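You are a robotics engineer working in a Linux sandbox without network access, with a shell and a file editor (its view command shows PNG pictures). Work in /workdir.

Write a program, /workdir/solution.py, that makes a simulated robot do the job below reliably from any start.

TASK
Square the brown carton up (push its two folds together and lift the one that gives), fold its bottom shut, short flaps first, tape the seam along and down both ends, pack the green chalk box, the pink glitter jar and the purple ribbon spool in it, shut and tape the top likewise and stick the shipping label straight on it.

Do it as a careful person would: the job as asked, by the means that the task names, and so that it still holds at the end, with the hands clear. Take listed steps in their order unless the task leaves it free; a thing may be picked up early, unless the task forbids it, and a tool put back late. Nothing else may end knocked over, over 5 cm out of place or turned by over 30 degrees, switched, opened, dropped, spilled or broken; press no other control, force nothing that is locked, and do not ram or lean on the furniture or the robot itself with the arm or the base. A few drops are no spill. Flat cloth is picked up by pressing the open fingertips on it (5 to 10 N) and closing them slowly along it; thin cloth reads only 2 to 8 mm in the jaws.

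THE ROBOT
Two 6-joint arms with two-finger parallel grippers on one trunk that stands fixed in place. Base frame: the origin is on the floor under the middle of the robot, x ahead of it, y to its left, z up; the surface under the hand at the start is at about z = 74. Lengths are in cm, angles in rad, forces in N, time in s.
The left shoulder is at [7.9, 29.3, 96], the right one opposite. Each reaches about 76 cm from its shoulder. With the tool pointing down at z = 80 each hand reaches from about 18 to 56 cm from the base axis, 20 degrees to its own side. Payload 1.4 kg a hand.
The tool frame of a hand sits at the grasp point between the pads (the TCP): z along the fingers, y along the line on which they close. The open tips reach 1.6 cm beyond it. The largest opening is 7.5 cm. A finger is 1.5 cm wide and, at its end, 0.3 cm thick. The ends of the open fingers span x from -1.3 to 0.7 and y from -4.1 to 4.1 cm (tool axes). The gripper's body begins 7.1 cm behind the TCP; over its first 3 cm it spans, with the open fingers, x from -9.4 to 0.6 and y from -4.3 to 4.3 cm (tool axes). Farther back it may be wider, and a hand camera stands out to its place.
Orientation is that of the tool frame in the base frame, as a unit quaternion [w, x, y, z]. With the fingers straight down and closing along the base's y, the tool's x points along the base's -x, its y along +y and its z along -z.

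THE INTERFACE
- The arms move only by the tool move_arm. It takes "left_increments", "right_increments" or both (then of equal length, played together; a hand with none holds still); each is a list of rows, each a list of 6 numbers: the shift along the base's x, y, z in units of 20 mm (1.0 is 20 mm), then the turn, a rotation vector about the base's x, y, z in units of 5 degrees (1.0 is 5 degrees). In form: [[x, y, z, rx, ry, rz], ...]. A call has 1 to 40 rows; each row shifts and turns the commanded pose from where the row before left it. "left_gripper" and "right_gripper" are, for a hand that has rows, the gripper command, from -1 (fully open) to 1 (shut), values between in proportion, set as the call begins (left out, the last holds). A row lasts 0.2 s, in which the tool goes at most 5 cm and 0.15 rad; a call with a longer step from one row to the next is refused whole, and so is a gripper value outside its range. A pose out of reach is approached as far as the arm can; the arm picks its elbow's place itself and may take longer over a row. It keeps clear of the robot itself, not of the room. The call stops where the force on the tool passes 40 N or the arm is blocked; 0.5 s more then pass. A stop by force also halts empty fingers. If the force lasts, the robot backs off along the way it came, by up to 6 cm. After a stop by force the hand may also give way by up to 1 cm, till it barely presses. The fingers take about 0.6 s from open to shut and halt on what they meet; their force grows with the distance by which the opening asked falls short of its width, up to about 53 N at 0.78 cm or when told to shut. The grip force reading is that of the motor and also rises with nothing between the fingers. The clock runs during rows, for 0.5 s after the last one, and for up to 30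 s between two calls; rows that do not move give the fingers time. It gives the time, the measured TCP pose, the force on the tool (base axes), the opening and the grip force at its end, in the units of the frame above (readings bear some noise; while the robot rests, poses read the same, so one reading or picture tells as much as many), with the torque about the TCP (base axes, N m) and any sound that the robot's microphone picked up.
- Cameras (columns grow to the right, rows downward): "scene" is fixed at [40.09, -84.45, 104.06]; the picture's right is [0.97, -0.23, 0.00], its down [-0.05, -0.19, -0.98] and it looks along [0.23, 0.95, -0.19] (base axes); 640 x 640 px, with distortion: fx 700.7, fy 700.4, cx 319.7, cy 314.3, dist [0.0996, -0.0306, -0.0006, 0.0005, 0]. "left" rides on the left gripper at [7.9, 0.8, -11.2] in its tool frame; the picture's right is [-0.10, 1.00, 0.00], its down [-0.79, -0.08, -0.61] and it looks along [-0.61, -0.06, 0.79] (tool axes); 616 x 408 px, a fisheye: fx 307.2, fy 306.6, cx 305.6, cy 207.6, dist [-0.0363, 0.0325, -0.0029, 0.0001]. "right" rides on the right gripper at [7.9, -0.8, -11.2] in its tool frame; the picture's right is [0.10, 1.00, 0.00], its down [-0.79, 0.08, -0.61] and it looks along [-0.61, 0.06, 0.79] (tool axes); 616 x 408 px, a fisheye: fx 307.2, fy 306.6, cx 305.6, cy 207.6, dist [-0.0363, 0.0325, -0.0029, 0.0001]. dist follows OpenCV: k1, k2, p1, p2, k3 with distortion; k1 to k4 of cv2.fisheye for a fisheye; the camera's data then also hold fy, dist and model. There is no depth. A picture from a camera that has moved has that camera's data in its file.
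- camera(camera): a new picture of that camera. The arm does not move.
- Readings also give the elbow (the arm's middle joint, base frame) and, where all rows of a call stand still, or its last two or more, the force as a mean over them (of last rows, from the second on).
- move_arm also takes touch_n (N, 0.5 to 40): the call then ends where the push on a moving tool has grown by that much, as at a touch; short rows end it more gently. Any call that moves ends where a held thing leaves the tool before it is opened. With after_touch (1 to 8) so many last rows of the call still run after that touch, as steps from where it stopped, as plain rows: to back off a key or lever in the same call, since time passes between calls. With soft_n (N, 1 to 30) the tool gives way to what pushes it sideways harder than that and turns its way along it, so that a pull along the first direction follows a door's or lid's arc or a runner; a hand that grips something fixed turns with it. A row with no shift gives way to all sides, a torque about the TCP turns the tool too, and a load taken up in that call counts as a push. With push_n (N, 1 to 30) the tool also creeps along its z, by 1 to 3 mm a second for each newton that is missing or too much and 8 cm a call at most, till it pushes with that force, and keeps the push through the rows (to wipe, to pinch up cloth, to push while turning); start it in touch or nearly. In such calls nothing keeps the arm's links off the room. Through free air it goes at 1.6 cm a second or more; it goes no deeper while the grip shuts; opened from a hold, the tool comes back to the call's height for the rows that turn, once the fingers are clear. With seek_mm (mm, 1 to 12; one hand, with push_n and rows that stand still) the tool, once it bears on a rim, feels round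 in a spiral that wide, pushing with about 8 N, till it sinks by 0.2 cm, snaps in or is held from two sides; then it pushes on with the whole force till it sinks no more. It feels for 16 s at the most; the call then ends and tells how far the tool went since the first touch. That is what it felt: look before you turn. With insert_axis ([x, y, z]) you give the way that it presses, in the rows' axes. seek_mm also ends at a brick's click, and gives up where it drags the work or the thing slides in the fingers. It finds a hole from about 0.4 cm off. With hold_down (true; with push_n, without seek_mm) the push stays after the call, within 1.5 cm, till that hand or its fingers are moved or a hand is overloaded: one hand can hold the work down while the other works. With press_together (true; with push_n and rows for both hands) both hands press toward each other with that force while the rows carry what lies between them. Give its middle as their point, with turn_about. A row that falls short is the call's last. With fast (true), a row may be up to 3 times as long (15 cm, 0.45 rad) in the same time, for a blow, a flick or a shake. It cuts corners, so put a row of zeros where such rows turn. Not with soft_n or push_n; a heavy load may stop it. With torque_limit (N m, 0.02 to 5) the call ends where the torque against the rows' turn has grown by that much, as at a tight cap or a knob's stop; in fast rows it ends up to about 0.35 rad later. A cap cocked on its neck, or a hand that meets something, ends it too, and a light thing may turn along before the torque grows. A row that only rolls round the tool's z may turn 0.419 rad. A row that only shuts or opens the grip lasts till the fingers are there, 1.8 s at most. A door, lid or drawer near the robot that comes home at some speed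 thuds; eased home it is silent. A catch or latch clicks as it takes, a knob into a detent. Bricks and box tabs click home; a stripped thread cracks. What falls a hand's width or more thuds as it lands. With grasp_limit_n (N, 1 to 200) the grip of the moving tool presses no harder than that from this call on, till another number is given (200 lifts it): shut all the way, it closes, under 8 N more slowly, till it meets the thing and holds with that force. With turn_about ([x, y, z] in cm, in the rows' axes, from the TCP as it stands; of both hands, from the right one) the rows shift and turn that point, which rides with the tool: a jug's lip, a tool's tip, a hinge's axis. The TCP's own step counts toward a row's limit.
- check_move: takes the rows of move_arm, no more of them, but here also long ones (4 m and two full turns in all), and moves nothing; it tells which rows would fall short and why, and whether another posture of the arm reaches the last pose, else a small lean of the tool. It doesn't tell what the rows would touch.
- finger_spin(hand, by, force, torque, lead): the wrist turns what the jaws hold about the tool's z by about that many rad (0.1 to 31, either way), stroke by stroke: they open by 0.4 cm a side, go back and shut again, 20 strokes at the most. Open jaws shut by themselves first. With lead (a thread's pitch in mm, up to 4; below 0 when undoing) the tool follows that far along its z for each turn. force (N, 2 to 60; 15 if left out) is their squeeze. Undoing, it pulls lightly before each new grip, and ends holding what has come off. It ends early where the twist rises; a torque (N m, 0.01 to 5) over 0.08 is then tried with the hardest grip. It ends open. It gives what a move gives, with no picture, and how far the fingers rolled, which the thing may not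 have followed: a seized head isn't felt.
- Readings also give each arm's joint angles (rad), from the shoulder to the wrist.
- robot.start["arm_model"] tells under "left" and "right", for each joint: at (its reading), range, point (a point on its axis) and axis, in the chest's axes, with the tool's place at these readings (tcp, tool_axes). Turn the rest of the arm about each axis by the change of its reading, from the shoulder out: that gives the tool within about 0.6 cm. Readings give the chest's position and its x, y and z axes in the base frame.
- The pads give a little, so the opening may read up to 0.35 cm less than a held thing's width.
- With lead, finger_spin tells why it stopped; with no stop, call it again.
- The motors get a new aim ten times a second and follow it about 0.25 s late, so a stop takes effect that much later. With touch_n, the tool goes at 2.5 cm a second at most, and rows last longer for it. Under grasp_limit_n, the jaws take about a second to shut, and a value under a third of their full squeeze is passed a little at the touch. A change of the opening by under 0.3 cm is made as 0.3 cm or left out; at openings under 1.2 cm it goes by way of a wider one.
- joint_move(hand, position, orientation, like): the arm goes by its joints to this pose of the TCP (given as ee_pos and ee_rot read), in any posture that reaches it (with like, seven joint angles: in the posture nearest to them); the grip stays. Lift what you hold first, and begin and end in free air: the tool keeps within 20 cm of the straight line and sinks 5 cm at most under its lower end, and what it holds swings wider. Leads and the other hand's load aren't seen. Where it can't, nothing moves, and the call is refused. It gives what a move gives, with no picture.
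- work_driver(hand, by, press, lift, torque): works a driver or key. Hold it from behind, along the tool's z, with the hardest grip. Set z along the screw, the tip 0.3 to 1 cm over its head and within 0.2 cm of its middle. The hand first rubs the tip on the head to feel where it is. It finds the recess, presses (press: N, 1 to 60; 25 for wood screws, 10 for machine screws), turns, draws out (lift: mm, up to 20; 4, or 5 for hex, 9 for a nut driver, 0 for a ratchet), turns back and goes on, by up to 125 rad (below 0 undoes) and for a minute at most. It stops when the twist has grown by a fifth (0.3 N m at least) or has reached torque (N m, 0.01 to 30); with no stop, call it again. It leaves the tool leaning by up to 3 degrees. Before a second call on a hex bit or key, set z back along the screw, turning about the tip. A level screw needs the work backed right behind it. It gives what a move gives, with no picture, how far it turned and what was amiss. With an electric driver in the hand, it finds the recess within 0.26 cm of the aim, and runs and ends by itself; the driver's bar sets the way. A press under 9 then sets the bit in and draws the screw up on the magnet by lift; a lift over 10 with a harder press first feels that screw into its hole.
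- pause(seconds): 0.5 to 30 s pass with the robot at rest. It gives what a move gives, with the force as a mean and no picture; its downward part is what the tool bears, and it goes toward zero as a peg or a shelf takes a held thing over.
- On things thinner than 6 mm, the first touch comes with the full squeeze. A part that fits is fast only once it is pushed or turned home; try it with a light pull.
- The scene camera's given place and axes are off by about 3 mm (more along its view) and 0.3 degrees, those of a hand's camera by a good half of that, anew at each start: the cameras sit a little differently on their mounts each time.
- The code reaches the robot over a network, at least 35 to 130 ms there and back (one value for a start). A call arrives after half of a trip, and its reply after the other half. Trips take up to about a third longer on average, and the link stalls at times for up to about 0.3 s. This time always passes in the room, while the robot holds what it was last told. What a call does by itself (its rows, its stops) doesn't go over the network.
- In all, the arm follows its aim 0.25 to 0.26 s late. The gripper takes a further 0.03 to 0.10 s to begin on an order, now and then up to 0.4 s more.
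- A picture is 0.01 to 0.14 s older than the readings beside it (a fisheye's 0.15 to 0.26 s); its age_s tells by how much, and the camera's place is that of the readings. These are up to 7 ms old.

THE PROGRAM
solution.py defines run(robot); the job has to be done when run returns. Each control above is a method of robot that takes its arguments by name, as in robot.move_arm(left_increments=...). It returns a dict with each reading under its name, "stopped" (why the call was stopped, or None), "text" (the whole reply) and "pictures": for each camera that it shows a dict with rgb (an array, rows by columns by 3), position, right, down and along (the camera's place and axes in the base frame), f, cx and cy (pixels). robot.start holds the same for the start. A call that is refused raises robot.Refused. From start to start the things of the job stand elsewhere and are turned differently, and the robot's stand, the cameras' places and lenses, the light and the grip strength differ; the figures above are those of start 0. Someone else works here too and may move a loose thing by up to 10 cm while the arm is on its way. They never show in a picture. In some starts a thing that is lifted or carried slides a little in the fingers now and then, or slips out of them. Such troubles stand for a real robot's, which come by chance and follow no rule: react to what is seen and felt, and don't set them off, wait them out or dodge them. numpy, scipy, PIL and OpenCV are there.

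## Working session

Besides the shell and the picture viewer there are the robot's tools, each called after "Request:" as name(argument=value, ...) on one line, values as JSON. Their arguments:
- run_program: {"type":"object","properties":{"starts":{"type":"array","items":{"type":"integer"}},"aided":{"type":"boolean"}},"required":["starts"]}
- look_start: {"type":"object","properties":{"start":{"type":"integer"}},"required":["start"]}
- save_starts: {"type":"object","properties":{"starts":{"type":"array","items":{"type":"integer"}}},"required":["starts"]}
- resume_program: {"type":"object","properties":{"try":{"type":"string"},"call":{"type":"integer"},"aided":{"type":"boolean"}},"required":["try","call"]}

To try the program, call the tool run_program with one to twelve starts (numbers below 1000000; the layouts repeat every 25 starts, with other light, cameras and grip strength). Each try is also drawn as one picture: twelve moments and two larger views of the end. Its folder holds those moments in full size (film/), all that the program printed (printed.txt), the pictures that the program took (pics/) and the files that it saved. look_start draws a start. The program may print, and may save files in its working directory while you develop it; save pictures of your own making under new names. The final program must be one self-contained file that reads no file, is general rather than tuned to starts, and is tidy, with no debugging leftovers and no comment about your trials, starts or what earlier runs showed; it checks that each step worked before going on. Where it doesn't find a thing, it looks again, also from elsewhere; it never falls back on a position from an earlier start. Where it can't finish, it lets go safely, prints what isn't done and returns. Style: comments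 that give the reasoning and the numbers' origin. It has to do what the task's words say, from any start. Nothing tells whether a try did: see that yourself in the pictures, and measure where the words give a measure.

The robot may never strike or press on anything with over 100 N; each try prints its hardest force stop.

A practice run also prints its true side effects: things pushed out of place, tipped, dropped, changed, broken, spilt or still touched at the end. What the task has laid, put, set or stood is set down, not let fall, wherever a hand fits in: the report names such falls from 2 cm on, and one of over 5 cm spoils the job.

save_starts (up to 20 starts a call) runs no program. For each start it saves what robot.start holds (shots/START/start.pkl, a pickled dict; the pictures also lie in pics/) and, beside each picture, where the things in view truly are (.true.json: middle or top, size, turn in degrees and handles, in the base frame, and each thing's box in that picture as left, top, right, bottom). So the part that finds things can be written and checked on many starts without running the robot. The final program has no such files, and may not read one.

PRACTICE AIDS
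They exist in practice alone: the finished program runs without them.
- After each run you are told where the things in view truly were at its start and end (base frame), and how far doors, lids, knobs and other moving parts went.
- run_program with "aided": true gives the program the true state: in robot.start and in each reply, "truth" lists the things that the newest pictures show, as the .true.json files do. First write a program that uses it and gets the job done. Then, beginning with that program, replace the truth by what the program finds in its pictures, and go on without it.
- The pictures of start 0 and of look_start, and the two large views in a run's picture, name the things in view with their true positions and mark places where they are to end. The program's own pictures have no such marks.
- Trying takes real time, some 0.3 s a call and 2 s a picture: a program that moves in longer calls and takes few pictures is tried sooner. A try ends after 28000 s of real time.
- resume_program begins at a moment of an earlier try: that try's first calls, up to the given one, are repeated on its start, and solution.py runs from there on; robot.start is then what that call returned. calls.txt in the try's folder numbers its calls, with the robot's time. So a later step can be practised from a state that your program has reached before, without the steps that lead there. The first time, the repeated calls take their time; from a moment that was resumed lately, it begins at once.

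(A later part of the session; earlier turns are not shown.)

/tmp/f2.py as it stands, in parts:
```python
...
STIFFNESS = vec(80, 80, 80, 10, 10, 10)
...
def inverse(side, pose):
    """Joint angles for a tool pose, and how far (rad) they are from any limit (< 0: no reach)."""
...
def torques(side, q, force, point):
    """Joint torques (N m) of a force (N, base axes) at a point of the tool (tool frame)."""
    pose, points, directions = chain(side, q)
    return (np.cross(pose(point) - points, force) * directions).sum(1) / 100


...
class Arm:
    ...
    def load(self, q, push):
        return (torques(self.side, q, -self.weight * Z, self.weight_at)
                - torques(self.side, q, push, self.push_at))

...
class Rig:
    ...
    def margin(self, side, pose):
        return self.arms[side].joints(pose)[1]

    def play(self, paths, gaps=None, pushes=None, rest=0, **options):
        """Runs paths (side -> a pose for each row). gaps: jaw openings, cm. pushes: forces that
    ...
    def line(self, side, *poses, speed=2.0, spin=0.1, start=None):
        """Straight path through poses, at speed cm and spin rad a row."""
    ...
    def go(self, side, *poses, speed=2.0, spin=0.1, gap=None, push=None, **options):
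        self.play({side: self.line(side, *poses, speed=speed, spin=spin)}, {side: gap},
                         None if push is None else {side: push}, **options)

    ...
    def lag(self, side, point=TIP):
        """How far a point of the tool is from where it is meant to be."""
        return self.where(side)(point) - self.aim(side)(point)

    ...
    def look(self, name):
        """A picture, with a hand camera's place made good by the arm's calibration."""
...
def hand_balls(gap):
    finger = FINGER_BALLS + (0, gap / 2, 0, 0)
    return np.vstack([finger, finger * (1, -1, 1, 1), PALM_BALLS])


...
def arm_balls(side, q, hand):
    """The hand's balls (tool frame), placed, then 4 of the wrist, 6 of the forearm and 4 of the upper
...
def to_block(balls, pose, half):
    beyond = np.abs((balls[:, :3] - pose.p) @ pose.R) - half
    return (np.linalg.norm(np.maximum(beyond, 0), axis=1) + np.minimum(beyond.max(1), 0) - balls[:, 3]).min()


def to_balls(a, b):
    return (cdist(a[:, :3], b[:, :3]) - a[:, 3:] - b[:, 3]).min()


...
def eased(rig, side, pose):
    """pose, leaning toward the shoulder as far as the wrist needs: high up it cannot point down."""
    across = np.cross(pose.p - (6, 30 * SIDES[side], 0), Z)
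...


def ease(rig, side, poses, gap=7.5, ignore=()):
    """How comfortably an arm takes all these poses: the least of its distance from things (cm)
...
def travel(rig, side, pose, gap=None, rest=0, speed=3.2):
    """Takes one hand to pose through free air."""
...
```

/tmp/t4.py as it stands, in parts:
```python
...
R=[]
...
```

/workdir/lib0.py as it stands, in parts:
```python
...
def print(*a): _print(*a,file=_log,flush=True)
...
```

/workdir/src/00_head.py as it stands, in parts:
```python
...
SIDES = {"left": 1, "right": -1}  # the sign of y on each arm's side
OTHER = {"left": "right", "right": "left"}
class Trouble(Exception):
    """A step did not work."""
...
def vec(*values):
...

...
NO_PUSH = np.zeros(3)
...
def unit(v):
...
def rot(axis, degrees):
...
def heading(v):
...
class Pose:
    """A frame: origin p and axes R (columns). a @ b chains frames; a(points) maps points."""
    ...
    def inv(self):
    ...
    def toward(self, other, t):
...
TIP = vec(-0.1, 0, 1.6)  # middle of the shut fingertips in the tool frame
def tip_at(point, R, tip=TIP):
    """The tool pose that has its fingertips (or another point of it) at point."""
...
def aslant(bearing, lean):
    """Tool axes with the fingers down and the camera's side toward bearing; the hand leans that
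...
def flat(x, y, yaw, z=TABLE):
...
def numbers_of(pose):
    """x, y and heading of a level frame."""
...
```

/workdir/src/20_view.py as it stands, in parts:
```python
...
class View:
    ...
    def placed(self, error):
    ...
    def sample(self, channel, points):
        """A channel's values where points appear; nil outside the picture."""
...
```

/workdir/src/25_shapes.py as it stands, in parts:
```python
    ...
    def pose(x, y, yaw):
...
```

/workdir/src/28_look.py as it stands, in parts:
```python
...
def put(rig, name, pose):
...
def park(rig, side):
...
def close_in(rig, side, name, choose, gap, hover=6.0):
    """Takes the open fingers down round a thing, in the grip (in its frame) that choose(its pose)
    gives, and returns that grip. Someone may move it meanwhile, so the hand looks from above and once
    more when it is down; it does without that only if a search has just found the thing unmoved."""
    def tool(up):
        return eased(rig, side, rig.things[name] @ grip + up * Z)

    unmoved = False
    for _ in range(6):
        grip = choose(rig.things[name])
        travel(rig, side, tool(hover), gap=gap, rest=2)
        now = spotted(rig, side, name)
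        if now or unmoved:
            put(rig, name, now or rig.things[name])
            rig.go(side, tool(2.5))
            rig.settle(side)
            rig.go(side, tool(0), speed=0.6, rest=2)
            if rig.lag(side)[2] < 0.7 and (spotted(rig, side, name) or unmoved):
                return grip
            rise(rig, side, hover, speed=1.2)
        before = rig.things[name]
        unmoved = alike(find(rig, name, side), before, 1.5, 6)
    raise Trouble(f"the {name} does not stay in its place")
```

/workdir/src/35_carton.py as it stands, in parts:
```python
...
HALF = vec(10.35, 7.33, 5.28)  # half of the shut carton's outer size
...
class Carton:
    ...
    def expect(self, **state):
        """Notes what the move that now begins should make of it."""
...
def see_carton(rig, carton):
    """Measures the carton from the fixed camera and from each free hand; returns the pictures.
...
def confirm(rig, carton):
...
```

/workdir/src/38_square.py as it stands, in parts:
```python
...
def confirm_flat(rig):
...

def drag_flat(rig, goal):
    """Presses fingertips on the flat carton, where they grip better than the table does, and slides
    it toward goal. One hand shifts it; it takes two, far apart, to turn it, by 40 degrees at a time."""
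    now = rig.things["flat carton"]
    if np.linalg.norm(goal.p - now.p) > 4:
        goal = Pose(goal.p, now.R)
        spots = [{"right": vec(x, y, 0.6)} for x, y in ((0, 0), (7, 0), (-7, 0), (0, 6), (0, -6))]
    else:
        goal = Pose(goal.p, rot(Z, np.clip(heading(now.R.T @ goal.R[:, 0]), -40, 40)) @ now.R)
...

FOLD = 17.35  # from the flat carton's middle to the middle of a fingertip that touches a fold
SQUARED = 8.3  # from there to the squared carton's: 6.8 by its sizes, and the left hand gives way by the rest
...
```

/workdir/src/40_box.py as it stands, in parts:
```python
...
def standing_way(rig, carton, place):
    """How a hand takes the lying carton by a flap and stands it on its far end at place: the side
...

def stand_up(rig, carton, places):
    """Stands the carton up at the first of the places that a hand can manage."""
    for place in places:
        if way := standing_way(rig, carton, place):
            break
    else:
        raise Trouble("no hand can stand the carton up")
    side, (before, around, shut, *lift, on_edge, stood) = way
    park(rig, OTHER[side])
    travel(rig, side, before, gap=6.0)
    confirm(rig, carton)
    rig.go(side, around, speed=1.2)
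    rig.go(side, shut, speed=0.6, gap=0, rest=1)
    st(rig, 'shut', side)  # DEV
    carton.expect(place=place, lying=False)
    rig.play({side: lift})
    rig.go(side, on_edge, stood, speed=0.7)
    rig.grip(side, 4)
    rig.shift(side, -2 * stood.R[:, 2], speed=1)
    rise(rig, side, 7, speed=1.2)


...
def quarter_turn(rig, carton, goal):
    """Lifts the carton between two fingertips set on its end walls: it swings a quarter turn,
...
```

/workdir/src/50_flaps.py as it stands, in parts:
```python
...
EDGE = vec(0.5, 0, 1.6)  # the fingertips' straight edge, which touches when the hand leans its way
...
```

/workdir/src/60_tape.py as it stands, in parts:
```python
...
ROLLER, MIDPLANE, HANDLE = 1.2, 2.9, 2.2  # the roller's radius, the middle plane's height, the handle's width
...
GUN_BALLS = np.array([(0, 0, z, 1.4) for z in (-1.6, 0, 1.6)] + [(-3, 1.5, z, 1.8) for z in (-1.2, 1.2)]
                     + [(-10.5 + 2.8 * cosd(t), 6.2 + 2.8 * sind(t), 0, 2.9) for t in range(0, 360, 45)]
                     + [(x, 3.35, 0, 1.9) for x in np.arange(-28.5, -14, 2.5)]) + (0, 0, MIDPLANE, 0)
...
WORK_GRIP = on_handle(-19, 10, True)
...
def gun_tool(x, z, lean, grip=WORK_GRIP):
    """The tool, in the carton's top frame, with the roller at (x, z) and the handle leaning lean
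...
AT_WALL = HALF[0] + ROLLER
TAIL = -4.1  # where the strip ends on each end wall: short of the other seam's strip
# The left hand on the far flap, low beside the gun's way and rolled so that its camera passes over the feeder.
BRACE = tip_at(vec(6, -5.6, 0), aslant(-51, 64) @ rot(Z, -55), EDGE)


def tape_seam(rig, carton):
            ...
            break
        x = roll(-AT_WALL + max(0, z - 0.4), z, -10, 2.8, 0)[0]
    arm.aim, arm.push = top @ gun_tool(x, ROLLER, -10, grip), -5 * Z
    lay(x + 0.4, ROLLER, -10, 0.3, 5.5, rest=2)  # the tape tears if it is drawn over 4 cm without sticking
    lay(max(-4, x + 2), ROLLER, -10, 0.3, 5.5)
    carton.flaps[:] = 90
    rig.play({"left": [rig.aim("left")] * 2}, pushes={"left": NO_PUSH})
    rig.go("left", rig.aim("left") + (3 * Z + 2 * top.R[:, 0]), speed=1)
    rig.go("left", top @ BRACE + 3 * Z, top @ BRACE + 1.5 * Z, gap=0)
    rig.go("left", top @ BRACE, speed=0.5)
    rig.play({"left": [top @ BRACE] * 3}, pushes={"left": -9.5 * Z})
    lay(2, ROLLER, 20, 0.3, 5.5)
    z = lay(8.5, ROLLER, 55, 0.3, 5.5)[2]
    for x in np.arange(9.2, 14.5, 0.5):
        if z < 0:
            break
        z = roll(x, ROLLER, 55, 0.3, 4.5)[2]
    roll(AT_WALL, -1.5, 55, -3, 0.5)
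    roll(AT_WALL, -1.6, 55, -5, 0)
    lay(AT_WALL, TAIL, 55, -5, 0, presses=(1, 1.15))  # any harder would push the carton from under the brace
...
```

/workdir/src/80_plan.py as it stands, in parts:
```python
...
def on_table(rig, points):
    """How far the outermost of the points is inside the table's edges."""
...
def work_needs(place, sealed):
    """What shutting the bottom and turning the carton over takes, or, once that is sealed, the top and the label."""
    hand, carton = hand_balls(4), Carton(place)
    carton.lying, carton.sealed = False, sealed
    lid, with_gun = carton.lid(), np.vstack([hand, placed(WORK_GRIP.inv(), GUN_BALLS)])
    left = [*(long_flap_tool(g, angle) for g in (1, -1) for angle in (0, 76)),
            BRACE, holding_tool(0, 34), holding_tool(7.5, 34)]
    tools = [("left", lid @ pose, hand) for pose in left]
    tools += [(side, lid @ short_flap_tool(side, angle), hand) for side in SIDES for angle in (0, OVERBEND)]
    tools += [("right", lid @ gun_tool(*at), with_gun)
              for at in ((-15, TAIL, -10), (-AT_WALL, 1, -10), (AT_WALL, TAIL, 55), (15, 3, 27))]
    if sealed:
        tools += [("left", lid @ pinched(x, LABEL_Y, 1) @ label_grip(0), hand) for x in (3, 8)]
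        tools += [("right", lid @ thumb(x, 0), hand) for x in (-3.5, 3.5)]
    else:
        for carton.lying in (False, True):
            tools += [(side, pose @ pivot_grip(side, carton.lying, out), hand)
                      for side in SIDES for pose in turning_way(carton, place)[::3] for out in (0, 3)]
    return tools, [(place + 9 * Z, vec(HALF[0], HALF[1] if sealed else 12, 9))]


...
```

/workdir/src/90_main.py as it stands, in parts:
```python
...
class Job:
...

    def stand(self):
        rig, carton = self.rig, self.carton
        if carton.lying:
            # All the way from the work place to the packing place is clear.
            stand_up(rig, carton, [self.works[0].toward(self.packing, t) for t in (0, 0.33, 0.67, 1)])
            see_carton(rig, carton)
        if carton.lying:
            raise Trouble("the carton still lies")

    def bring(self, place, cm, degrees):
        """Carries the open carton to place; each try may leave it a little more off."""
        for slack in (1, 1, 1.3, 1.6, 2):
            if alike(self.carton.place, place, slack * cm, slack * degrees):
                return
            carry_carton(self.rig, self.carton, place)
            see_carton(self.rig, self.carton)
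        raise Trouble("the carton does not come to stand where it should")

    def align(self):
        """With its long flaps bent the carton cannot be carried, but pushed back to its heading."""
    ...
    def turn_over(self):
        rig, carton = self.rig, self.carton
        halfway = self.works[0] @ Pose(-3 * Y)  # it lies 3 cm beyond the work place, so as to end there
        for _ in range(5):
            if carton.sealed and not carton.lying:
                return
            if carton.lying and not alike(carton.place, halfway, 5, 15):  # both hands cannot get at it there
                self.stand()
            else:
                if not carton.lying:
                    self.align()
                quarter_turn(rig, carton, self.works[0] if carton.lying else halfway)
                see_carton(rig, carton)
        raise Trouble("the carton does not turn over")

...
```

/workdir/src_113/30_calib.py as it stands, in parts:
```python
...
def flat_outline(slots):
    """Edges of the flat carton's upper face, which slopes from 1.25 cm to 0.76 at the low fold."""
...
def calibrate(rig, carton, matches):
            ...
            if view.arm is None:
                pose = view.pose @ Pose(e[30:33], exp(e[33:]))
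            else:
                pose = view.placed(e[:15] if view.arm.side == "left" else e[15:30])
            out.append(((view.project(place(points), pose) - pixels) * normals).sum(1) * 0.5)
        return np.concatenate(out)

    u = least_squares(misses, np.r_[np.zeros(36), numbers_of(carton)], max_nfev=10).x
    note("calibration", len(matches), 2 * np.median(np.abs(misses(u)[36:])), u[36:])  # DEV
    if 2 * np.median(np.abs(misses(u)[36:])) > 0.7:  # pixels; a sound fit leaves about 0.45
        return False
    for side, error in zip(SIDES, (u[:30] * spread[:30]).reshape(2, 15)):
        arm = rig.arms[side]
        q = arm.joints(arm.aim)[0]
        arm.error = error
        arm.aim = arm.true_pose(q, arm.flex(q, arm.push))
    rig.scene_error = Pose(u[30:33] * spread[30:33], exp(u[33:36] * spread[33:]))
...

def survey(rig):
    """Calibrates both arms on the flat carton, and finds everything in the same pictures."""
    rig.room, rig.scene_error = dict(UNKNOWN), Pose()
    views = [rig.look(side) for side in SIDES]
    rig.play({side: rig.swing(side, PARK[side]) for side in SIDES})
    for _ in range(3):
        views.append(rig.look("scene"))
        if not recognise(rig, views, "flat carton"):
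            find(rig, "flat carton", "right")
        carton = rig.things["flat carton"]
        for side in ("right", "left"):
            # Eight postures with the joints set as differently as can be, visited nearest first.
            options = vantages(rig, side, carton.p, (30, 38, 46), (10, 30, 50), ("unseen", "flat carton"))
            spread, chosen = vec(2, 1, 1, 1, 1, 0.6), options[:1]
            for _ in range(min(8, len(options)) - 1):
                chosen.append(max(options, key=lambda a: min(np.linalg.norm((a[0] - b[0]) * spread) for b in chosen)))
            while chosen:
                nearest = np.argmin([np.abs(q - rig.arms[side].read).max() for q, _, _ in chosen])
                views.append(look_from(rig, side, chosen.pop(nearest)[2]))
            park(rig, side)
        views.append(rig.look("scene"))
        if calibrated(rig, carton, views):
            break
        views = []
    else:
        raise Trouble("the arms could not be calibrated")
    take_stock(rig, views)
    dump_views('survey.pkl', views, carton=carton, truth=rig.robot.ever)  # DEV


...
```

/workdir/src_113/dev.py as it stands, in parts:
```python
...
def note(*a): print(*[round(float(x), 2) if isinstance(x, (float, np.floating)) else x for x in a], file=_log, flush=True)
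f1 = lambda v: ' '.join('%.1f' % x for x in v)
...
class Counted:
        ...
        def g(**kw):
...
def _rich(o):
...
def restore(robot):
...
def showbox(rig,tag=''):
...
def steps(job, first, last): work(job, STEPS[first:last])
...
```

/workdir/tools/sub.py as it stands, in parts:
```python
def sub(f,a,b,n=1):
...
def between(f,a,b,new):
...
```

```bash
cd /workdir; cat src/dev.py; cat tools/exp_all.py; cat build.py; cat tools/sum.sh
```

```text
# ======================= development hooks (not in the final program)
import pickle, base64, time, traceback, resource
_T = [time.process_time()]
np.set_printoptions(precision=1, suppress=True, linewidth=200)
_log = open('log.txt', 'w')
def note(*a): print(*[round(float(x), 2) if isinstance(x, (float, np.floating)) else x for x in a], file=_log, flush=True)
f1 = lambda v: ' '.join('%.1f' % x for x in v)
f0 = lambda v: '(' + ' '.join('%d' % round(x) for x in v) + ')'
class Counted:
    def __init__(s, robot, n=0): s.r = robot; s.n = n; s.start = robot.start; s.Refused = robot.Refused; s.truth = {}; s.ever = {}; s.see(robot.start)
    def see(s, r):
        if r.get('truth'):
            s.truth = {t['name'].replace('brown carton ', ''): t for t in r['truth']}; s.ever.update(s.truth)
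    def __getattr__(s, k):
        f = getattr(s.r, k)
        def g(**kw):
            dt = time.process_time() - _T[0]
            if dt > 12: note('  CPU', s.n, dt, 'MB', resource.getrusage(0).ru_maxrss // 1000)
            r = f(**kw); s.n += 1; s.see(r); _T[0] = time.process_time(); return r
        return g
_send = Rig.send
def _send2(self, told, gaps=None, **o):
    try: _send(self, told, gaps, **o)
    except Halted as e: note('  STOP', self.robot.n, str(e)[:140]); raise
    finally:
        for s in told:
            e = (inverse(s, self.arms[s].told)[0] - self.arms[s].read)[:4]
            if np.abs(e).max() > 0.125: note('  ERR', self.robot.n, s, np.round(e, 3).tolist(), [f.name for f in traceback.extract_stack() if f.name not in ('play','_play2','_send2','send','go')][-1])
        snd = [str(v) for k, v in self.reply.items() if 'sound' in k or 'hear' in k]
        if snd and set(snd[0].split(', ')) - {'rip', 'snap'}: note('  SOUND', self.robot.n, snd)
Rig.send = _send2
_play = Rig.play
def _play2(self, paths, *a, **o):
    for s, P in paths.items():
        q, m = min((self.arms[s].joints(p) for p in P), key=lambda x: x[1])
        if m < 0.01: note('  !! margin', self.robot.n, s, m, q)
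    return _play(self, paths, *a, **o)
Rig.play = _play2
def st(rig, tag='', *sides):
    for s in sides or SIDES:
        w = rig.where(s)
        note(f'#{rig.robot.n} {tag} {s[0]} tip', f1(w(TIP)), 'lag', f1(rig.lag(s)), f0(np.degrees(log(w.R @ rig.aim(s).R.T))), 'F', f0(rig.reply[s + '_wrist_force']), 'g', rig.gap(s))
def flapstr(T):
    g = lambda n: '%d' % round(T[n]['now']) if n in T else '-'
    wall = next((T[n]['now'] if n != 'back wall' else 180 - T[n]['now'] for n in ('left wall', 'right wall', 'back wall') if n in T), None)
    return f'wall {wall} B ' + ','.join(g(f'{n} bottom flap') for n in ('left', 'right', 'front', 'back')) + ' T ' + ','.join(g(f'{n} top flap') for n in ('left', 'right', 'front', 'back'))
def angles_(rig): note('     ', flapstr(rig.robot.truth))
def checkpoint(name, job):
    rig = job.rig; robot, reply = rig.robot, rig.reply; rig.robot = None; rig.reply = {k: v for k, v in reply.items() if k != 'pictures'}
    pickle.dump((robot.n, _plain((job, OFFSET.copy(), robot.ever))), open(f'ckpt_{name}.pkl', 'wb')); rig.robot, rig.reply = robot, reply
    note('CKPT', name, robot.n, reply['clock'])
def _plain(o):
    if type(o).__module__ not in ('builtins', 'numpy') and hasattr(o, '__dict__'): return ('__obj__', type(o).__name__, _plain(o.__dict__))
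    if isinstance(o, dict): return {k: _plain(v) for k, v in o.items()}
    if isinstance(o, (list, tuple)): return type(o)(_plain(v) for v in o)
    return o
def _rich(o):
    if isinstance(o, tuple) and len(o) == 3 and isinstance(o[0], str) and o[0] == '__obj__':
        x = object.__new__(globals()[o[1]]); x.__dict__.update(_rich(o[2])); return x
    if isinstance(o, dict): return {k: _rich(v) for k, v in o.items()}
    if isinstance(o, (list, tuple)): return type(o)(_rich(v) for v in o)
    return o
def upgrade(job):
    if not hasattr(job.rig,'homes'): job.rig.homes={'gun':job.gun_home}
    for a in job.rig.arms.values(): a.sure=getattr(a,'sure',True); a.outlook=None
    put(job.rig,'feeder',job.rig.things['feeder']); put(job.rig,'leaflet',job.rig.things['leaflet']); job.rig.doubted=None
    if job.carton: job.carton.labelled=getattr(job.carton,'labelled',False)
def restore(robot):
    n, o = pickle.loads(base64.b64decode(CKPT)); job, OFFSET[:], ever = _rich(o)
    upgrade(job); job.rig.sounds = ''; job.rig.robot = Counted(robot, n); job.rig.robot.ever = {**ever, **job.rig.robot.ever}
    return job
def true_flat(T):
    if 'back wall' not in T: return None
    t = T['back wall']; u = unit(vec(*t['centre'][:2], 0) - vec(*t['pivot'][:2], 0))
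    return flat(*(vec(*t['pivot']) + 17 * u)[:2], heading(u))
def showflat(rig, tag=''):
    t = true_flat(rig.robot.ever)
    if t: note(f'  #{rig.robot.n} flat', numbers_of(rig.things['flat carton']), 'err', numbers_of((t + OFFSET).inv() @ rig.things['flat carton']), tag)
def dump_views(path, views, **more):
    pickle.dump(([{**{k: _plain(x) for k, x in v.__dict__.items() if k not in ('arm','tints','light','chroma')}, 'side': v.arm and v.arm.side} for v in views], _plain(more)), open(path, 'wb'))
def load_views(path, arms=None):
    L, more = pickle.load(open(path, 'rb')); out = []
    for d in L:
        v = object.__new__(View); v.__dict__.update(_rich(d)); v.arm = v.side and (arms[v.side] if arms else Arm(v.side)); v.tints = {}; g = v.grey; v.balance(g); out.append(v)
    return out, _rich(more)
PIV={'front bottom flap':(0,-7.15,-5.1),'back bottom flap':(0,7.15,-5.1),'front top flap':(0,-7.15,5.1),'back top flap':(0,7.15,5.1),
     'right bottom flap':(-10.17,0,-4.7),'left bottom flap':(10.17,0,-4.7),'right top flap':(-10.17,0,4.7),'left top flap':(10.17,0,4.7)}
OFFSET=vec(0,0,0)
def true_box(rig):
    T=rig.robot.truth; k=[n for n in PIV if n in T]; A=[PIV[n] for n in k]; B=[T[n]['pivot'] for n in k]
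    for n,p in (('brown carton',(0,-7.15,0)),('back wall',(0,7.15,0)),('right wall',(-10.17,0,0)),('left wall',(10.17,0,0))):
        if n in T: A.append(p); B.append(T[n]['centre'])
    A,B=np.array(A,float),np.array(B,float)
    if len(A)<3 or np.linalg.svd(A-A.mean(0))[1][1]<1: return Pose()
    wall = next((T[n]['now'] if n != 'back wall' else 180 - T[n]['now'] for n in ('left wall', 'right wall', 'back wall') if n in T), 90)
    A=np.column_stack([A[:,0]+A[:,1]*cosd(wall)*-1,A[:,1]*sind(wall),A[:,2]])
    R=Rotation.align_vectors(B-B.mean(0),A-A.mean(0))[0].as_matrix()
    return Pose(B.mean(0)-R@A.mean(0)+OFFSET,R)
def showbox(rig,tag=''):
    if not rig.robot.truth: return
    b=true_box(rig); note(f'  #{rig.robot.n} {tag} box',f1(b.p),'yaw %.0f'%heading(b.R[:,0]),'z',f0(b.R[:,2]*10),flapstr(rig.robot.truth))
def polar_note(rig,lid,angles):
    out=''
    for s,g in SIDES.items():
        p=lid.inv()(rig.where(s)(vec(0.2,-straddle(s,angles[s])/2,1.6))); u,h=10.17-g*p[0],p[2]+0.4
        out+=' %s(%.0f r%.1f y%.1f)'%(s[0],np.degrees(np.arctan2(u,h)),np.hypot(u,h),p[1])
    return out
def showpivots(rig,pose):
    if not rig.robot.truth: return
    b=true_box(rig); T={'left':vec(-1.3,-2.3,1.6),'right':vec(0.7,-2.3,1.6)}
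    note(f'  #{rig.robot.n} z %.1f'%pose.p[2],'box',f1(pose.inv()(b.p)),'yaw %.0f'%wrap(heading(b.R[:,0])-heading(pose.R[:,0]),180),'tilt %.0f'%heading((pose.R.T@b.R[:,2])[[2,1]]),
         *[f'{s[0]} in box {f1(b.inv()(rig.where(s)(T[s])))} lag {f1(pose.R.T@rig.lag(s,T[s]))}' for s in SIDES])
def compare(rig,carton,quality,views):
    b=true_box(rig); m=carton.middle()
    note(f'  #{rig.robot.n} SEE',f1(numbers_of(carton.place)),'LS'[not carton.lying],'sh %.0f'%carton.shear,f0(carton.flaps),'q %.2f'%quality,
         *(('| err',f1(m.inv()(b.p)),'%.0f'%wrap(heading(b.R[:,0])-heading(m.R[:,0]),180),flapstr(rig.robot.truth)) if rig.robot.truth else ()))
    dump_views(f'see_{rig.robot.n}.pkl',views,carton=carton,truth=rig.robot.truth)
NAMES={'chalk box':'green chalk box','glitter jar':'pink glitter jar','ribbon spool':'purple ribbon spool'}
def showitem(rig,name,side='left'):
    t=rig.robot.truth.get(NAMES[name])
    if t: note('   ',name,'in box',f1(true_box(rig).inv()(vec(*t['centre'])+OFFSET)+5.2*Z),'tilt',t.get('tilt'),'in hand',f1(rig.where(side).inv()(vec(*t['centre'])+OFFSET)))
def showerr(rig,name,now):
    t=rig.robot.truth.get({**NAMES,'gun':'blue tape gun'}[name])
    if t and now is not None:
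        c=now((-14.15,5.05,0)) if name=='gun' else now.p
        note('      err',f1((rig.where('right' if name=='gun' else 'left').R.T@((c-vec(*t['centre'])-OFFSET)*(1,1,0)))[:2]),'yaw %.1f'%wrap(heading(now.R[:,0])-t['yaw'],180) if name in SHAPES else '')
def showgun(rig,grip):
    t=rig.robot.truth.get('blue tape gun')
    if t: g=rig.where('right')@grip.inv(); note('    gun centre off',f1(g.inv()(vec(*t['centre'])+OFFSET)-(-14.15,5.05,2.9)),'yaw',t['yaw'],'tilt',t['tilt'])
def showlabel(rig,L):
    t=rig.robot.truth.get('shipping label')
    if t: note(f'  #{rig.robot.n}','label',f1(L.inv()(vec(*t['centre'])+OFFSET)),'yaw',wrap(t['yaw']+90-heading(L.R[:,0]),180),t['tilt'],t['foot_top_z'])
def trouble_note(e):
    note('TROUBLE', str(e)[:150], [f'{f.name}:{f.line[:40]}' for f in traceback.extract_tb(e.__traceback__)[2:] if f.name not in ('play','_play2','_send2','send','go')])
def step_note(job, what):
    k = [w for w, _ in STEPS].index(what)
    if k == 0 and true_flat(job.rig.robot.ever):
        OFFSET[:] = job.rig.things['flat carton'].p - true_flat(job.rig.robot.ever).p; note('offset', OFFSET)
    checkpoint(str(k + 1), job); note('=====', k + 1, STEPS[k + 1][0] if k < 11 else 'END')
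def steps(job, first, last): work(job, STEPS[first:last])
def run(robot):
    try: experiment(robot)
    except Exception as e: note('CRASH', repr(e)[:150]); trouble_note(e)
def experiment(robot):
    job=Job(Rig(Counted(robot))); steps(job,0,12)
#!/usr/bin/env python3
"""build.py [exp file] [run folder:checkpoint name]  -> solution.py (dev build)"""
import sys,glob,base64,pickle,os
os.chdir('/workdir')
exp=sys.argv[1] if len(sys.argv)>1 else 'exp.py'
s=''.join(open(f).read() for f in sorted(glob.glob('src/[0-9]*.py')))+open('src/dev.py').read()
ck='None'
if len(sys.argv)>2:
    run,name=sys.argv[2].split(':'); d=sorted(glob.glob(f'runs/{run}*'),key=len)[0]; raw=open(f'{d}/ckpt_{name}.pkl','rb').read()
    ck=repr(base64.b64encode(raw).decode()); print('resume',os.path.basename(d),'call',pickle.loads(raw)[0])
s+=f'CKPT={ck}\n'+open(exp).read()
compile(s,'solution.py','exec'); open('solution.py','w').write(s)
#!/bin/bash
# sum.sh NNN [pattern]: troubles of each start of a run
for d in /workdir/runs/$1_*; do echo "## $(basename $d) last: $(grep '=====' $d/log.txt | tail -1)"; grep -E "TROUBLE|CRASH|!!|SOUND${2:+|$2}" $d/log.txt | cut -c1-${W:-210} | head -${N:-12}; done
```

```bash
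cd /workdir; cat > /tmp/brace.py <<'E'
exec(open('/workdir/tools/dev.py').read())
job,off,ever=_rich(pickle.load(open('/workdir/runs/115_start211/ckpt_9.pkl','rb'))[1])
rig=job.rig
print({k:numbers_of(v) for k,v in rig.things.items()}, numbers_of(job.carton.place))
with_gun=np.vstack([hand_balls(2.2), placed(WORK_GRIP.inv(), GUN_BALLS)])
path=[(-2,ROLLER,-5),(2,ROLLER,20),(5,ROLLER,38),(8.5,ROLLER,55),(11,ROLLER,55),(AT_WALL,-1.5,55),(AT_WALL,TAIL,55),(AT_WALL,TAIL,10),(AT_WALL+3,TAIL,27),(AT_WALL+4,3,27)]
def ev(place,brace):
    top=place+2*HALF[2]*Z
    q,m=inverse('left',top@brace)
    L=arm_balls('left',q,hand_balls(0))
    n=len(hand_balls(0))
    cl=min(to_balls(L,arm_balls('right',inverse('right',top@gun_tool(*p))[0],with_gun)) for p in path)
    fe=min(to_block(L[:-4],*rig.room[k]) for k in ('feeder','label'))
    box=to_block(L[8*1:n][np.r_[0:2,10:n-8]],place+HALF[2]*Z,HALF)
    strain=np.abs(torques('left',q,-9.5*Z+3*top.R[:,0],TIP)/STIFFNESS)
    return q,m,cl,fe,box,strain
np.set_printoptions(precision=2,suppress=True,linewidth=200)
for pl in (flat(52.6,-17.1,133),flat(52,-16,137),flat(50,-14.5,137),flat(46.5,-13,137)):
    print(numbers_of(pl))
    for x,y,b,l,r in [(6,-5.6,-51,64,-55),(6,-5.6,-45,64,-55),(6,-5.6,-51,70,-55),(6,-5.6,-51,58,-55),(6,-5.6,-51,64,-45),(6,-5.6,-51,64,-65),(7.5,-5.6,-51,64,-55),(8.5,-5.6,-51,64,-55),(8.5,-5.6,-45,64,-55),(6,-5.6,-40,64,-55)]:
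        q,m,cl,fe,box,s=ev(pl,tip_at(vec(x,y,0),aslant(b,l)@rot(Z,r),EDGE))
        print('  ',(x,y,b,l,r),'q',q,'m %.2f gun %.1f feeder %.1f box %.1f'%(m,cl,fe,box),s[:5])
E
python3 /tmp/brace.py
```

```text
{'flat carton': array([ 42.3, -21.6,  89.9]), 'table': array([ 67., -32.,   0.]), 'leaflet': array([ 80.7, -37.5,   2.7]), 'feeder': array([ 62.2,  -2.3, -31.5]), 'gun': array([ 59., -72.,  12.]), 'chalk box': array([46.1, 16. , 82.4]), 'ribbon spool': array([54.7, 16.7,  0. ]), 'glitter jar': array([37.9, 22.1,  0. ])} [ 51.2 -16.6 136. ]
[ 52.6 -17.1 133. ]
   (6, -5.6, -51, 64, -55) q [ 0.43  1.47  0.24  0.9   0.54 -0.01] m -0.10 gun 2.5 feeder 3.6 box 4.6 [0.   0.07 0.04 0.09 0.12]
   (6, -5.6, -45, 64, -55) q [0.44 1.23 0.74 0.5  0.6  0.16] m 0.16 gun 2.7 feeder 3.7 box 4.6 [0.   0.07 0.05 0.11 0.1 ]
   (6, -5.6, -51, 70, -55) q [0.42 1.43 0.4  0.67 0.44 0.08] m 0.02 gun 2.7 feeder 2.6 box 4.6 [0.   0.07 0.04 0.09 0.11]
   (6, -5.6, -51, 58, -55) q [ 0.45  1.44  0.24  1.01  0.63 -0.06] m -0.20 gun 1.9 feeder 4.6 box 4.6 [0.   0.07 0.04 0.09 0.12]
   (6, -5.6, -51, 64, -45) q [ 0.44  1.46  0.24  0.9   0.54 -0.17] m -0.05 gun 2.5 feeder 3.9 box 4.7 [0.   0.07 0.04 0.1  0.11]
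   (6, -5.6, -51, 64, -65) q [0.43 1.48 0.24 0.9  0.53 0.16] m -0.13 gun 2.3 feeder 3.5 box 4.5 [0.   0.07 0.04 0.09 0.12]
   (7.5, -5.6, -51, 64, -55) q [ 0.42  1.35  0.47  0.8   0.53 -0.02] m 0.03 gun 2.6 feeder 3.9 box 5.0 [0.   0.07 0.04 0.09 0.12]
   (8.5, -5.6, -51, 64, -55) q [ 0.42  1.25  0.67  0.71  0.53 -0.03] m 0.12 gun 2.5 feeder 4.3 box 5.2 [0.   0.07 0.04 0.09 0.12]
   (8.5, -5.6, -45, 64, -55) q [0.42 1.09 1.01 0.39 0.59 0.13] m 0.37 gun 2.5 feeder 4.9 box 5.2 [0.   0.07 0.05 0.11 0.1 ]
   (6, -5.6, -40, 64, -55) q [0.44 1.12 0.98 0.27 0.66 0.28] m 0.35 gun 2.7 feeder 4.0 box 4.3 [0.   0.07 0.05 0.13 0.09]
[ 52. -16. 137.]
   (6, -5.6, -51, 64, -55) q [0.43 1.18 0.83 0.51 0.57 0.09] m 0.22 gun 2.7 feeder 4.2 box 4.9 [0.   0.07 0.04 0.11 0.1 ]
   (6, -5.6, -45, 64, -55) q [0.43 1.06 1.09 0.25 0.64 0.24] m 0.46 gun 2.7 feeder 4.7 box 4.6 [0.   0.07 0.05 0.13 0.09]
   (6, -5.6, -51, 70, -55) q [0.41 1.15 0.97 0.27 0.48 0.19] m 0.34 gun 2.7 feeder 3.5 box 4.6 [0.   0.07 0.04 0.11 0.09]
   (6, -5.6, -51, 58, -55) q [0.45 1.24 0.63 0.73 0.66 0.03] m 0.10 gun 2.6 feeder 5.0 box 5.2 [0.   0.07 0.04 0.11 0.11]
   (6, -5.6, -51, 64, -45) q [ 0.44  1.14  0.88  0.49  0.57 -0.07] m 0.26 gun 2.6 feeder 4.5 box 4.9 [0.   0.07 0.05 0.11 0.1 ]
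   (6, -5.6, -51, 64, -65) q [0.42 1.21 0.79 0.53 0.57 0.26] m 0.19 gun 2.7 feeder 4.1 box 4.9 [0.   0.07 0.04 0.1  0.11]
   (7.5, -5.6, -51, 64, -55) q [0.42 1.1  0.99 0.45 0.56 0.08] m 0.35 gun 2.6 feeder 5.1 box 5.0 [0.   0.07 0.04 0.1  0.11]
   (8.5, -5.6, -51, 64, -55) q [0.41 1.05 1.07 0.41 0.56 0.07] m 0.44 gun 2.5 feeder 5.6 box 5.2 [0.   0.07 0.04 0.1  0.11]
   (8.5, -5.6, -45, 64, -55) q [0.42 0.96 1.28 0.17 0.63 0.22] m 0.59 gun 2.5 feeder 5.7 box 5.2 [0.   0.07 0.05 0.12 0.09]
   (6, -5.6, -40, 64, -55) q [0.44 0.99 1.24 0.08 0.71 0.35] m 0.64 gun 2.7 feeder 5.2 box 4.3 [0.   0.07 0.05 0.14 0.07]
[ 50.  -14.5 137. ]
   (6, -5.6, -51, 64, -55) q [0.42 1.05 1.09 0.4  0.56 0.08] m 0.45 gun 2.7 feeder 5.7 box 4.9 [0.   0.07 0.04 0.1  0.11]
   (6, -5.6, -45, 64, -55) q [0.42 0.96 1.29 0.16 0.63 0.23] m 0.60 gun 2.7 feeder 5.8 box 4.6 [0.   0.07 0.05 0.13 0.09]
   (6, -5.6, -51, 70, -55) q [0.4  1.04 1.19 0.18 0.47 0.17] m 0.44 gun 2.7 feeder 5.0 box 4.6 [0.   0.07 0.04 0.1  0.09]
   (6, -5.6, -51, 58, -55) q [0.44 1.07 0.97 0.58 0.66 0.02] m 0.34 gun 2.6 feeder 6.0 box 5.2 [0.   0.07 0.04 0.1  0.11]
   (6, -5.6, -51, 64, -45) q [ 0.43  1.02  1.12  0.38  0.57 -0.08] m 0.50 gun 2.6 feeder 5.9 box 4.9 [0.   0.07 0.05 0.11 0.1 ]
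   (6, -5.6, -51, 64, -65) q [0.41 1.08 1.06 0.41 0.56 0.24] m 0.42 gun 2.7 feeder 4.9 box 4.9 [0.   0.07 0.04 0.1  0.11]
   (7.5, -5.6, -51, 64, -55) q [0.41 0.99 1.2  0.35 0.56 0.06] m 0.52 gun 2.6 feeder 6.2 box 5.0 [0.   0.06 0.04 0.1  0.11]
   (8.5, -5.6, -51, 64, -55) q [0.4  0.95 1.27 0.33 0.55 0.05] m 0.52 gun 2.5 feeder 6.7 box 5.2 [0.   0.06 0.04 0.1  0.11]
   (8.5, -5.6, -45, 64, -55) q [0.4  0.87 1.45 0.1  0.62 0.21] m 0.59 gun 2.5 feeder 7.0 box 5.2 [0.   0.06 0.05 0.12 0.09]
   (6, -5.6, -40, 64, -55) q [0.43 0.9  1.42 0.   0.7  0.34] m 0.66 gun 2.7 feeder 5.9 box 4.3 [0.   0.07 0.05 0.14 0.08]
[ 46.5 -13.  137. ]
   (6, -5.6, -51, 64, -55) q [0.42 0.89 1.39 0.25 0.56 0.08] m 0.53 gun 2.7 feeder 7.6 box 4.9 [0.   0.06 0.04 0.1  0.11]
   (6, -5.6, -45, 64, -55) q [0.42 0.82 1.55 0.03 0.63 0.23] m 0.60 gun 2.7 feeder 8.1 box 4.6 [0.   0.06 0.05 0.13 0.09]
   (6, -5.6, -51, 70, -55) q [0.4  0.9  1.48 0.04 0.47 0.17] m 0.44 gun 2.7 feeder 7.0 box 4.6 [0.   0.06 0.04 0.1  0.09]
   (6, -5.6, -51, 58, -55) q [0.44 0.89 1.3  0.42 0.66 0.02] m 0.62 gun 2.6 feeder 8.1 box 5.2 [0.   0.06 0.04 0.1  0.11]
   (6, -5.6, -51, 64, -45) q [ 0.43  0.86  1.42  0.24  0.57 -0.08] m 0.53 gun 2.6 feeder 8.3 box 4.9 [0.   0.06 0.04 0.11 0.1 ]
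   (6, -5.6, -51, 64, -65) q [0.41 0.92 1.37 0.26 0.56 0.24] m 0.52 gun 2.7 feeder 6.4 box 4.9 [0.   0.06 0.04 0.1  0.11]
   (7.5, -5.6, -51, 64, -55) q [0.41 0.84 1.48 0.22 0.56 0.06] m 0.52 gun 2.6 feeder 8.3 box 5.0 [0.   0.06 0.04 0.1  0.11]
   (8.5, -5.6, -51, 64, -55) q [0.4  0.81 1.54 0.2  0.55 0.05] m 0.52 gun 2.5 feeder 8.8 box 5.2 [0.   0.06 0.04 0.1  0.11]
   (8.5, -5.6, -45, 64, -55) q [ 0.4   0.75  1.69 -0.01  0.62  0.21] m 0.59 gun 2.5 feeder 9.4 box 5.2 [0.   0.06 0.04 0.12 0.09]
   (6, -5.6, -40, 64, -55) q [ 0.43  0.77  1.66 -0.12  0.7   0.34] m 0.66 gun 2.7 feeder 8.5 box 4.3 [0.   0.06 0.05 0.14 0.08]
```

```bash
cd /workdir; cat > /tmp/e.py <<'E'
exec(open('/workdir/tools/sub.py').read())
# C
sub('60_tape.py','''# The left hand on the far flap, low beside the gun's way and rolled so that its camera passes over the feeder.
BRACE = tip_at(vec(6, -5.6, 0), aslant(-51, 64) @ rot(Z, -55), EDGE)
''','''# The left hand on the far flap, low beside the gun's way and rolled so that its camera passes over the feeder.
# The first of these bends the wrist least; the others stretch the arm ever less.
BRACES = [tip_at(vec(6, -5.6, 0), aslant(bearing, 64) @ rot(Z, -55), EDGE) for bearing in range(-51, -35, 3)]
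''')
sub('60_tape.py','''    rig.go("left", top @ BRACE + 3 * Z, top @ BRACE + 1.5 * Z, gap=0)
    rig.go("left", top @ BRACE, speed=0.5)
    rig.play({"left": [top @ BRACE] * 3}, pushes={"left": -9.5 * Z})
''','''    # A nearly straight arm reads forces that are not there, and is stopped for them.
    brace = max((top @ pose for pose in BRACES), key=lambda pose: min(0.3, rig.margin("left", pose)))
    rig.go("left", brace + 3 * Z, brace + 1.5 * Z, gap=0)
    rig.go("left", brace, speed=0.5)
    rig.play({"left": [brace] * 3}, pushes={"left": -9.5 * Z})
''')
sub('80_plan.py','            BRACE, holding_tool','            BRACES[0], holding_tool')
# A
sub('30_calib.py','''def survey(rig):
    """Calibrates both arms on the flat carton, and finds everything in the same pictures."""
    rig.room,''','''def survey(rig):
    """Calibrates both arms on the flat carton, and finds everything in the same pictures."""
    def unhidden(view):
        return view.sample(1.0 - view.hidden, carton(flat_outline(False)[0])).mean()

    rig.room,''')
sub('30_calib.py','''        carton = rig.things["flat carton"]
        for side in ("right", "left"):
            # Eight''','''        carton, scenes = rig.things["flat carton"], views[-1:]
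        for side in ("right", "left"):
            # Eight''')
sub('30_calib.py','''chosen.pop(nearest)[2]))
            park(rig, side)
        views.append(rig.look("scene"))
''','''chosen.pop(nearest)[2]))
                if max(map(unhidden, scenes)) < 0.97:  # the fixed camera needs a clear view of it, too
                    scenes.append(rig.look("scene"))
            park(rig, side)
        views += [max(scenes[1:], key=unhidden)] if scenes[1:] else []
        views.append(rig.look("scene"))
''')
E
python3 /tmp/e.py; sed -n 75,112p src/30_calib.py
```

```text
    rig.scene_error = Pose(u[30:33] * spread[30:33], exp(u[33:36] * spread[33:]))
    put(rig, "flat carton", flat(*u[36:]))
    return True


def survey(rig):
    """Calibrates both arms on the flat carton, and finds everything in the same pictures."""
    def unhidden(view):
        return view.sample(1.0 - view.hidden, carton(flat_outline(False)[0])).mean()

    rig.room, rig.scene_error = dict(UNKNOWN), Pose()
    views = [rig.look(side) for side in SIDES]
    rig.play({side: rig.swing(side, PARK[side]) for side in SIDES})
    for _ in range(3):
        views.append(rig.look("scene"))
        if not recognise(rig, views, "flat carton"):
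            find(rig, "flat carton", "right")
        carton, scenes = rig.things["flat carton"], views[-1:]
        for side in ("right", "left"):
            # Eight postures with the joints set as differently as can be, visited nearest first.
            options = vantages(rig, side, carton.p, (30, 38, 46), (10, 30, 50), ("unseen", "flat carton"))
            spread, chosen = vec(2, 1, 1, 1, 1, 0.6), options[:1]
            for _ in range(min(8, len(options)) - 1):
                chosen.append(max(options, key=lambda a: min(np.linalg.norm((a[0] - b[0]) * spread) for b in chosen)))
            while chosen:
                nearest = np.argmin([np.abs(q - rig.arms[side].read).max() for q, _, _ in chosen])
                views.append(look_from(rig, side, chosen.pop(nearest)[2]))
                if max(map(unhidden, scenes)) < 0.97:  # the fixed camera needs a clear view of it, too
                    scenes.append(rig.look("scene"))
            park(rig, side)
        views += [max(scenes[1:], key=unhidden)] if scenes[1:] else []
        views.append(rig.look("scene"))
        if calibrated(rig, carton, views):
            break
        views = []
    else:
        raise Trouble("the arms could not be calibrated")
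    take_stock(rig, views)
```

```bash
cd /workdir; cat > /tmp/e.py <<'E'
exec(open('/workdir/tools/sub.py').read())
sub('30_calib.py','carton, scenes = rig.things["flat carton"], views[-1:]','carton, scenes = rig.things["flat carton"], []')
sub('30_calib.py','''                if max(map(unhidden, scenes)) < 0.97:  # the fixed camera needs a clear view of it, too
''','''                if not scenes or unhidden(scenes[-1]) < 0.97:  # a parked hand may hide it from the fixed camera
''')
sub('30_calib.py','''        views += [max(scenes[1:], key=unhidden)] if scenes[1:] else []
        views.append(rig.look("scene"))
''','''        note("  scenes", [round(unhidden(view), 2) for view in scenes])  # DEV
        views += [max(scenes, key=unhidden), rig.look("scene")]
''')
sub('30_calib.py','''    note("calibration", len(matches), ''','''    note("calibration", len(matches), [len(m[0]) for v, m in matches if v.arm is None], ''')
# B
between('38_square.py','def drag_flat(rig, goal):','FOLD = 17.35','''def reach_over(rig, name, way, spots):
    """Takes shut fingertips to just over a carton that is to be slid along way, at the best of the
    spots (each for one hand or for both, in the carton's frame). Returns the hands' grips."""
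    def grips_at(side, spot):
        """The eight easiest ways to touch a spot: their ease, the grip, and the arm's balls along the way."""
        # Pressed beyond the table's edge, the carton would tip.
        borne, grips = on_table(rig, np.array([pose(spot) for pose in way])) / 2, []
        for lean, bearing in product((0, 15, 30, 45), range(0, 360, 30)):
            grip = tip_at(spot, aslant(bearing, lean))
            score = ease(rig, side, [pose @ grip for pose in way[::2]], 0, (name, "table"))
            grips.append((min(1.2, borne, score) - lean / 100, grip))
        return [(score, grip, [arm_balls(side, inverse(side, pose @ grip)[0], hand_balls(0)) for pose in way[::2]])
                for score, grip in sorted(grips, key=lambda option: -option[0])[:8]]

    def merit(option):
        scores, grips, balls = zip(*option.values())
        lever = np.linalg.norm(grips[0](TIP)[:2])
        if len(option) == 1:
            return scores[0] - 0.02 * lever
        return min(*scores, min(map(to_balls, *balls)) - 2) + 0.06 * lever

    for side in SIDES:
        park(rig, side)
    best = max((dict(zip(option, hands)) for option in spots
                for hands in product(*(grips_at(*spot) for spot in option.items()))), key=merit)
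    note("  reach over", list(best), merit(best), [f1(g(TIP)) for _, g, _ in best.values()])  # DEV
    for side, (_, grip, _) in best.items():
        travel(rig, side, eased(rig, side, way[0] @ grip + 4 * Z), gap=0)
    return {side: grip for side, (_, grip, _) in best.items()}


def slide(rig, grips, way):
    """Presses the fingertips on the carton, where they grip better than the table does, and slides it."""
    def move(poses, up=0.0, speed=1.0, **options):
        paths = {side: rig.line(side, *[pose @ grip + up * Z for pose in poses], speed=speed, spin=0.06)
                 for side, grip in grips.items()}
        count = max(map(len, paths.values()))
        rig.play({side: [path[k * len(path) // count] for k in range(count)] for side, path in paths.items()},
                 **options)

    move(way[:1], speed=0.7)
    move(way[:1] * 3, pushes=dict.fromkeys(grips, -4.5 * Z))
    move(way[1:], rest=2)
    # The soft arms end about 1 cm short, which is made up for.
    for side in grips:
        grips[side] += -rig.lag(side).clip(-1.5, 1.5) * (1, 1, 0) @ way[-1].R
    move(way[-1:], rest=2)
    move(way[-1:] * 2, pushes=dict.fromkeys(grips, NO_PUSH))
    move(way[-1:], 4)


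def drag_flat(rig, goal):
    """Slides the flat carton toward goal. One hand shifts it; it takes two, far apart, to turn it,
    by 40 degrees at a time."""
    now = rig.things["flat carton"]
    if np.linalg.norm(goal.p - now.p) > 4:
        goal = Pose(goal.p, now.R)
        spots = [{"right": vec(x, y, 0.6)} for x, y in ((0, 0), (7, 0), (-7, 0), (0, 6), (0, -6))]
    else:
        goal = Pose(goal.p, rot(Z, np.clip(heading(now.R.T @ goal.R[:, 0]), -40, 40)) @ now.R)
        spots = [{side: vec(g * x, g * y, 0.6) for side, g in SIDES.items()}
                 for x, y in product((-14, -8, 8, 14), (-9, 0, 9)) if (now.R @ (x, y, 0))[1] > 7]
    way = [now.toward(goal, t) for t in np.linspace(0, 1, 5)]
    grips = reach_over(rig, "flat carton", way, spots)
    confirm_flat(rig)
    put(rig, "flat carton", goal)
    slide(rig, grips, way)


def drag_lying(rig, carton, goal):
    """Shifts the lying carton to goal. Pressed on the side that it moves away from, it does not tip."""
    way = [Pose(p, carton.place.R) for p in np.linspace(carton.place.p, goal.p, 5)]
    spot = 3.5 * unit(carton.place.inv()(goal.p)) * (-1, -1, 0) + (2 * HALF[1] - 0.6) * Z
    grips = reach_over(rig, "carton", way, [{side: spot} for side in SIDES])
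    confirm(rig, carton)
    carton.expect(place=way[-1])
    slide(rig, grips, way)


''')
sub('90_main.py','''        if carton.lying:
            # All the way from the work place to the packing place is clear.
            stand_up(rig, carton, [self.works[0].toward(self.packing, t) for t in (0, 0.33, 0.67, 1)])
            see_carton(rig, carton)
''','''        # All the way from the work place to the packing place is clear.
        places = [self.works[0].toward(self.packing, t) for t in (0, 0.33, 0.67, 1)]
        if carton.lying and not any(standing_way(rig, carton, place) for place in places):
            drag_lying(rig, carton, self.squaring @ Pose(SQUARED * X))
            see_carton(rig, carton)
        if carton.lying:
            stand_up(rig, carton, places)
            see_carton(rig, carton)
''')
E
python3 /tmp/e.py; grep -n "" runs/114_start200/printed.txt | head -20; ls runs/114_start200 | head; grep -h "place to" runs/115_start200/log.txt
```

```text
1:Could not square the carton: the carton has been moved
2:Could not square the carton: the carton has been moved
3:Could not turn it over: no hand can stand the carton up
4:Could not turn it over: no hand can stand the carton up
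5:Could not turn it over: no hand can stand the carton up
6:Could not turn it over: no hand can stand the carton up
7:Not done: turn it over, pack it, fold its top, tape its top, stick the label on
calls.txt
film
film.png
pics
printed.txt
solution.py
  place to fold and tape [ 46.5 -13.  137. ] 1.2
  place to fold and tape [ 50.  -17.5 137. ] 1.11
  place to pack [36. -4. 60.] 0.96
  place to square the carton [ 45. -22.  81.] 0.64
  place to lay the gun [ 64.5 -50.8  36. ] 1.1
  place to lay the gun aside [ 59. -69.  12.] 0.97
```

```bash
cd /workdir; cat > /tmp/e.py <<'E'
exec(open('/workdir/tools/sub.py').read())
between('38_square.py','def drag_flat(rig, goal):','FOLD = 17.35','''def next_leg(now, goal):
    """The poses on the next leg of a slide, and whether it is a turn. One hand shifts a carton; it takes
    two, far apart, to turn it, by 40 degrees at a time."""
    turning = np.linalg.norm(goal.p - now.p) < 4
    goal = Pose(goal.p, rot(Z, turning * np.clip(heading(now.R.T @ goal.R[:, 0]), -40, 40)) @ now.R)
    return [now.toward(goal, t) for t in np.linspace(0, 1, 5)], turning


def drag_flat(rig, goal):
    way, turning = next_leg(rig.things["flat carton"], goal)
    if turning:
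        spots = [{side: vec(g * x, g * y, 0.6) for side, g in SIDES.items()}
                 for x, y in product((-14, -8, 8, 14), (-9, 0, 9)) if (way[0].R @ (x, y, 0))[1] > 7]
    else:
        spots = [{"right": vec(x, y, 0.6)} for x, y in ((0, 0), (7, 0), (-7, 0), (0, 6), (0, -6))]
    grips = reach_over(rig, "flat carton", way, spots)
    confirm_flat(rig)
    put(rig, "flat carton", way[-1])
    slide(rig, grips, way)


def drag_lying(rig, carton, goal):
    (way, turning), top = next_leg(carton.place, goal), (2 * HALF[1] - 0.6) * Z
    if turning:
        spots = [{side: top + g * x * X for side, g in SIDES.items()} for x in (-8.5, 8.5)]
    else:  # pressed on the side that it moves away from, it does not tip
        spots = [{side: top - 3.5 * unit(carton.place.inv()(goal.p))} for side in SIDES]
    grips = reach_over(rig, "carton", way, spots)
    confirm(rig, carton)
    carton.expect(place=way[-1])
    slide(rig, grips, way)


''')
between('40_box.py','def stand_up(rig, carton, places):','    park(rig, OTHER[side])','''def stand_up(rig, carton, place, side, poses):
    before, around, shut, *lift, on_edge, stood = poses
''')
between('90_main.py','    def stand(self):','    def bring(','''    def lift_or_slide(self, home):
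        """Stands the lying carton up by a flap; where no hand can do that, slides it toward home."""
        rig, carton = self.rig, self.carton
        # All the way from the work place to the packing place is clear.
        for place in (self.works[0].toward(self.packing, t) for t in (0, 0.33, 0.67, 1)):
            if way := standing_way(rig, carton, place):
                stand_up(rig, carton, place, *way)
                break
        else:
            drag_lying(rig, carton, home)
        see_carton(rig, carton)

    def stand(self):
        for _ in range(4):
            if not self.carton.lying:
                return
            self.lift_or_slide(self.squaring @ Pose(SQUARED * X))
        raise Trouble("the carton still lies")

''')
sub('90_main.py','''        for _ in range(5):
            if carton.sealed and not carton.lying:''','''        for _ in range(6):
            if carton.sealed and not carton.lying:''')
sub('90_main.py','''                self.stand()
            else:''','''                self.lift_or_slide(halfway)
            else:''')
E
python3 /tmp/e.py; cat > exp.py <<'E'
def experiment(robot):
    job=restore(robot); rig,carton=job.rig,job.carton
    halfway=job.works[0]@Pose(-3*Y)
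    job.align(); quarter_turn(rig,carton,halfway); see_carton(rig,carton)
    for goal in (halfway@Pose(11*Y), halfway@Pose(11*Y,rot(Z,-25)), halfway@Pose(R=rot(Z,-25)), halfway, halfway@Pose(-8*X), halfway):
        note('GOAL',numbers_of(goal))
        drag_lying(rig,carton,goal); showbox(rig); see_carton(rig,carton)
        note('   standing ways',[bool(standing_way(rig,carton,job.works[0].toward(job.packing,t))) for t in (0,.33,.67,1)])
    steps(job,6,7)
E
./build.py exp.py 115_start211:6
```

```text
resume 115_start211 call 350
```

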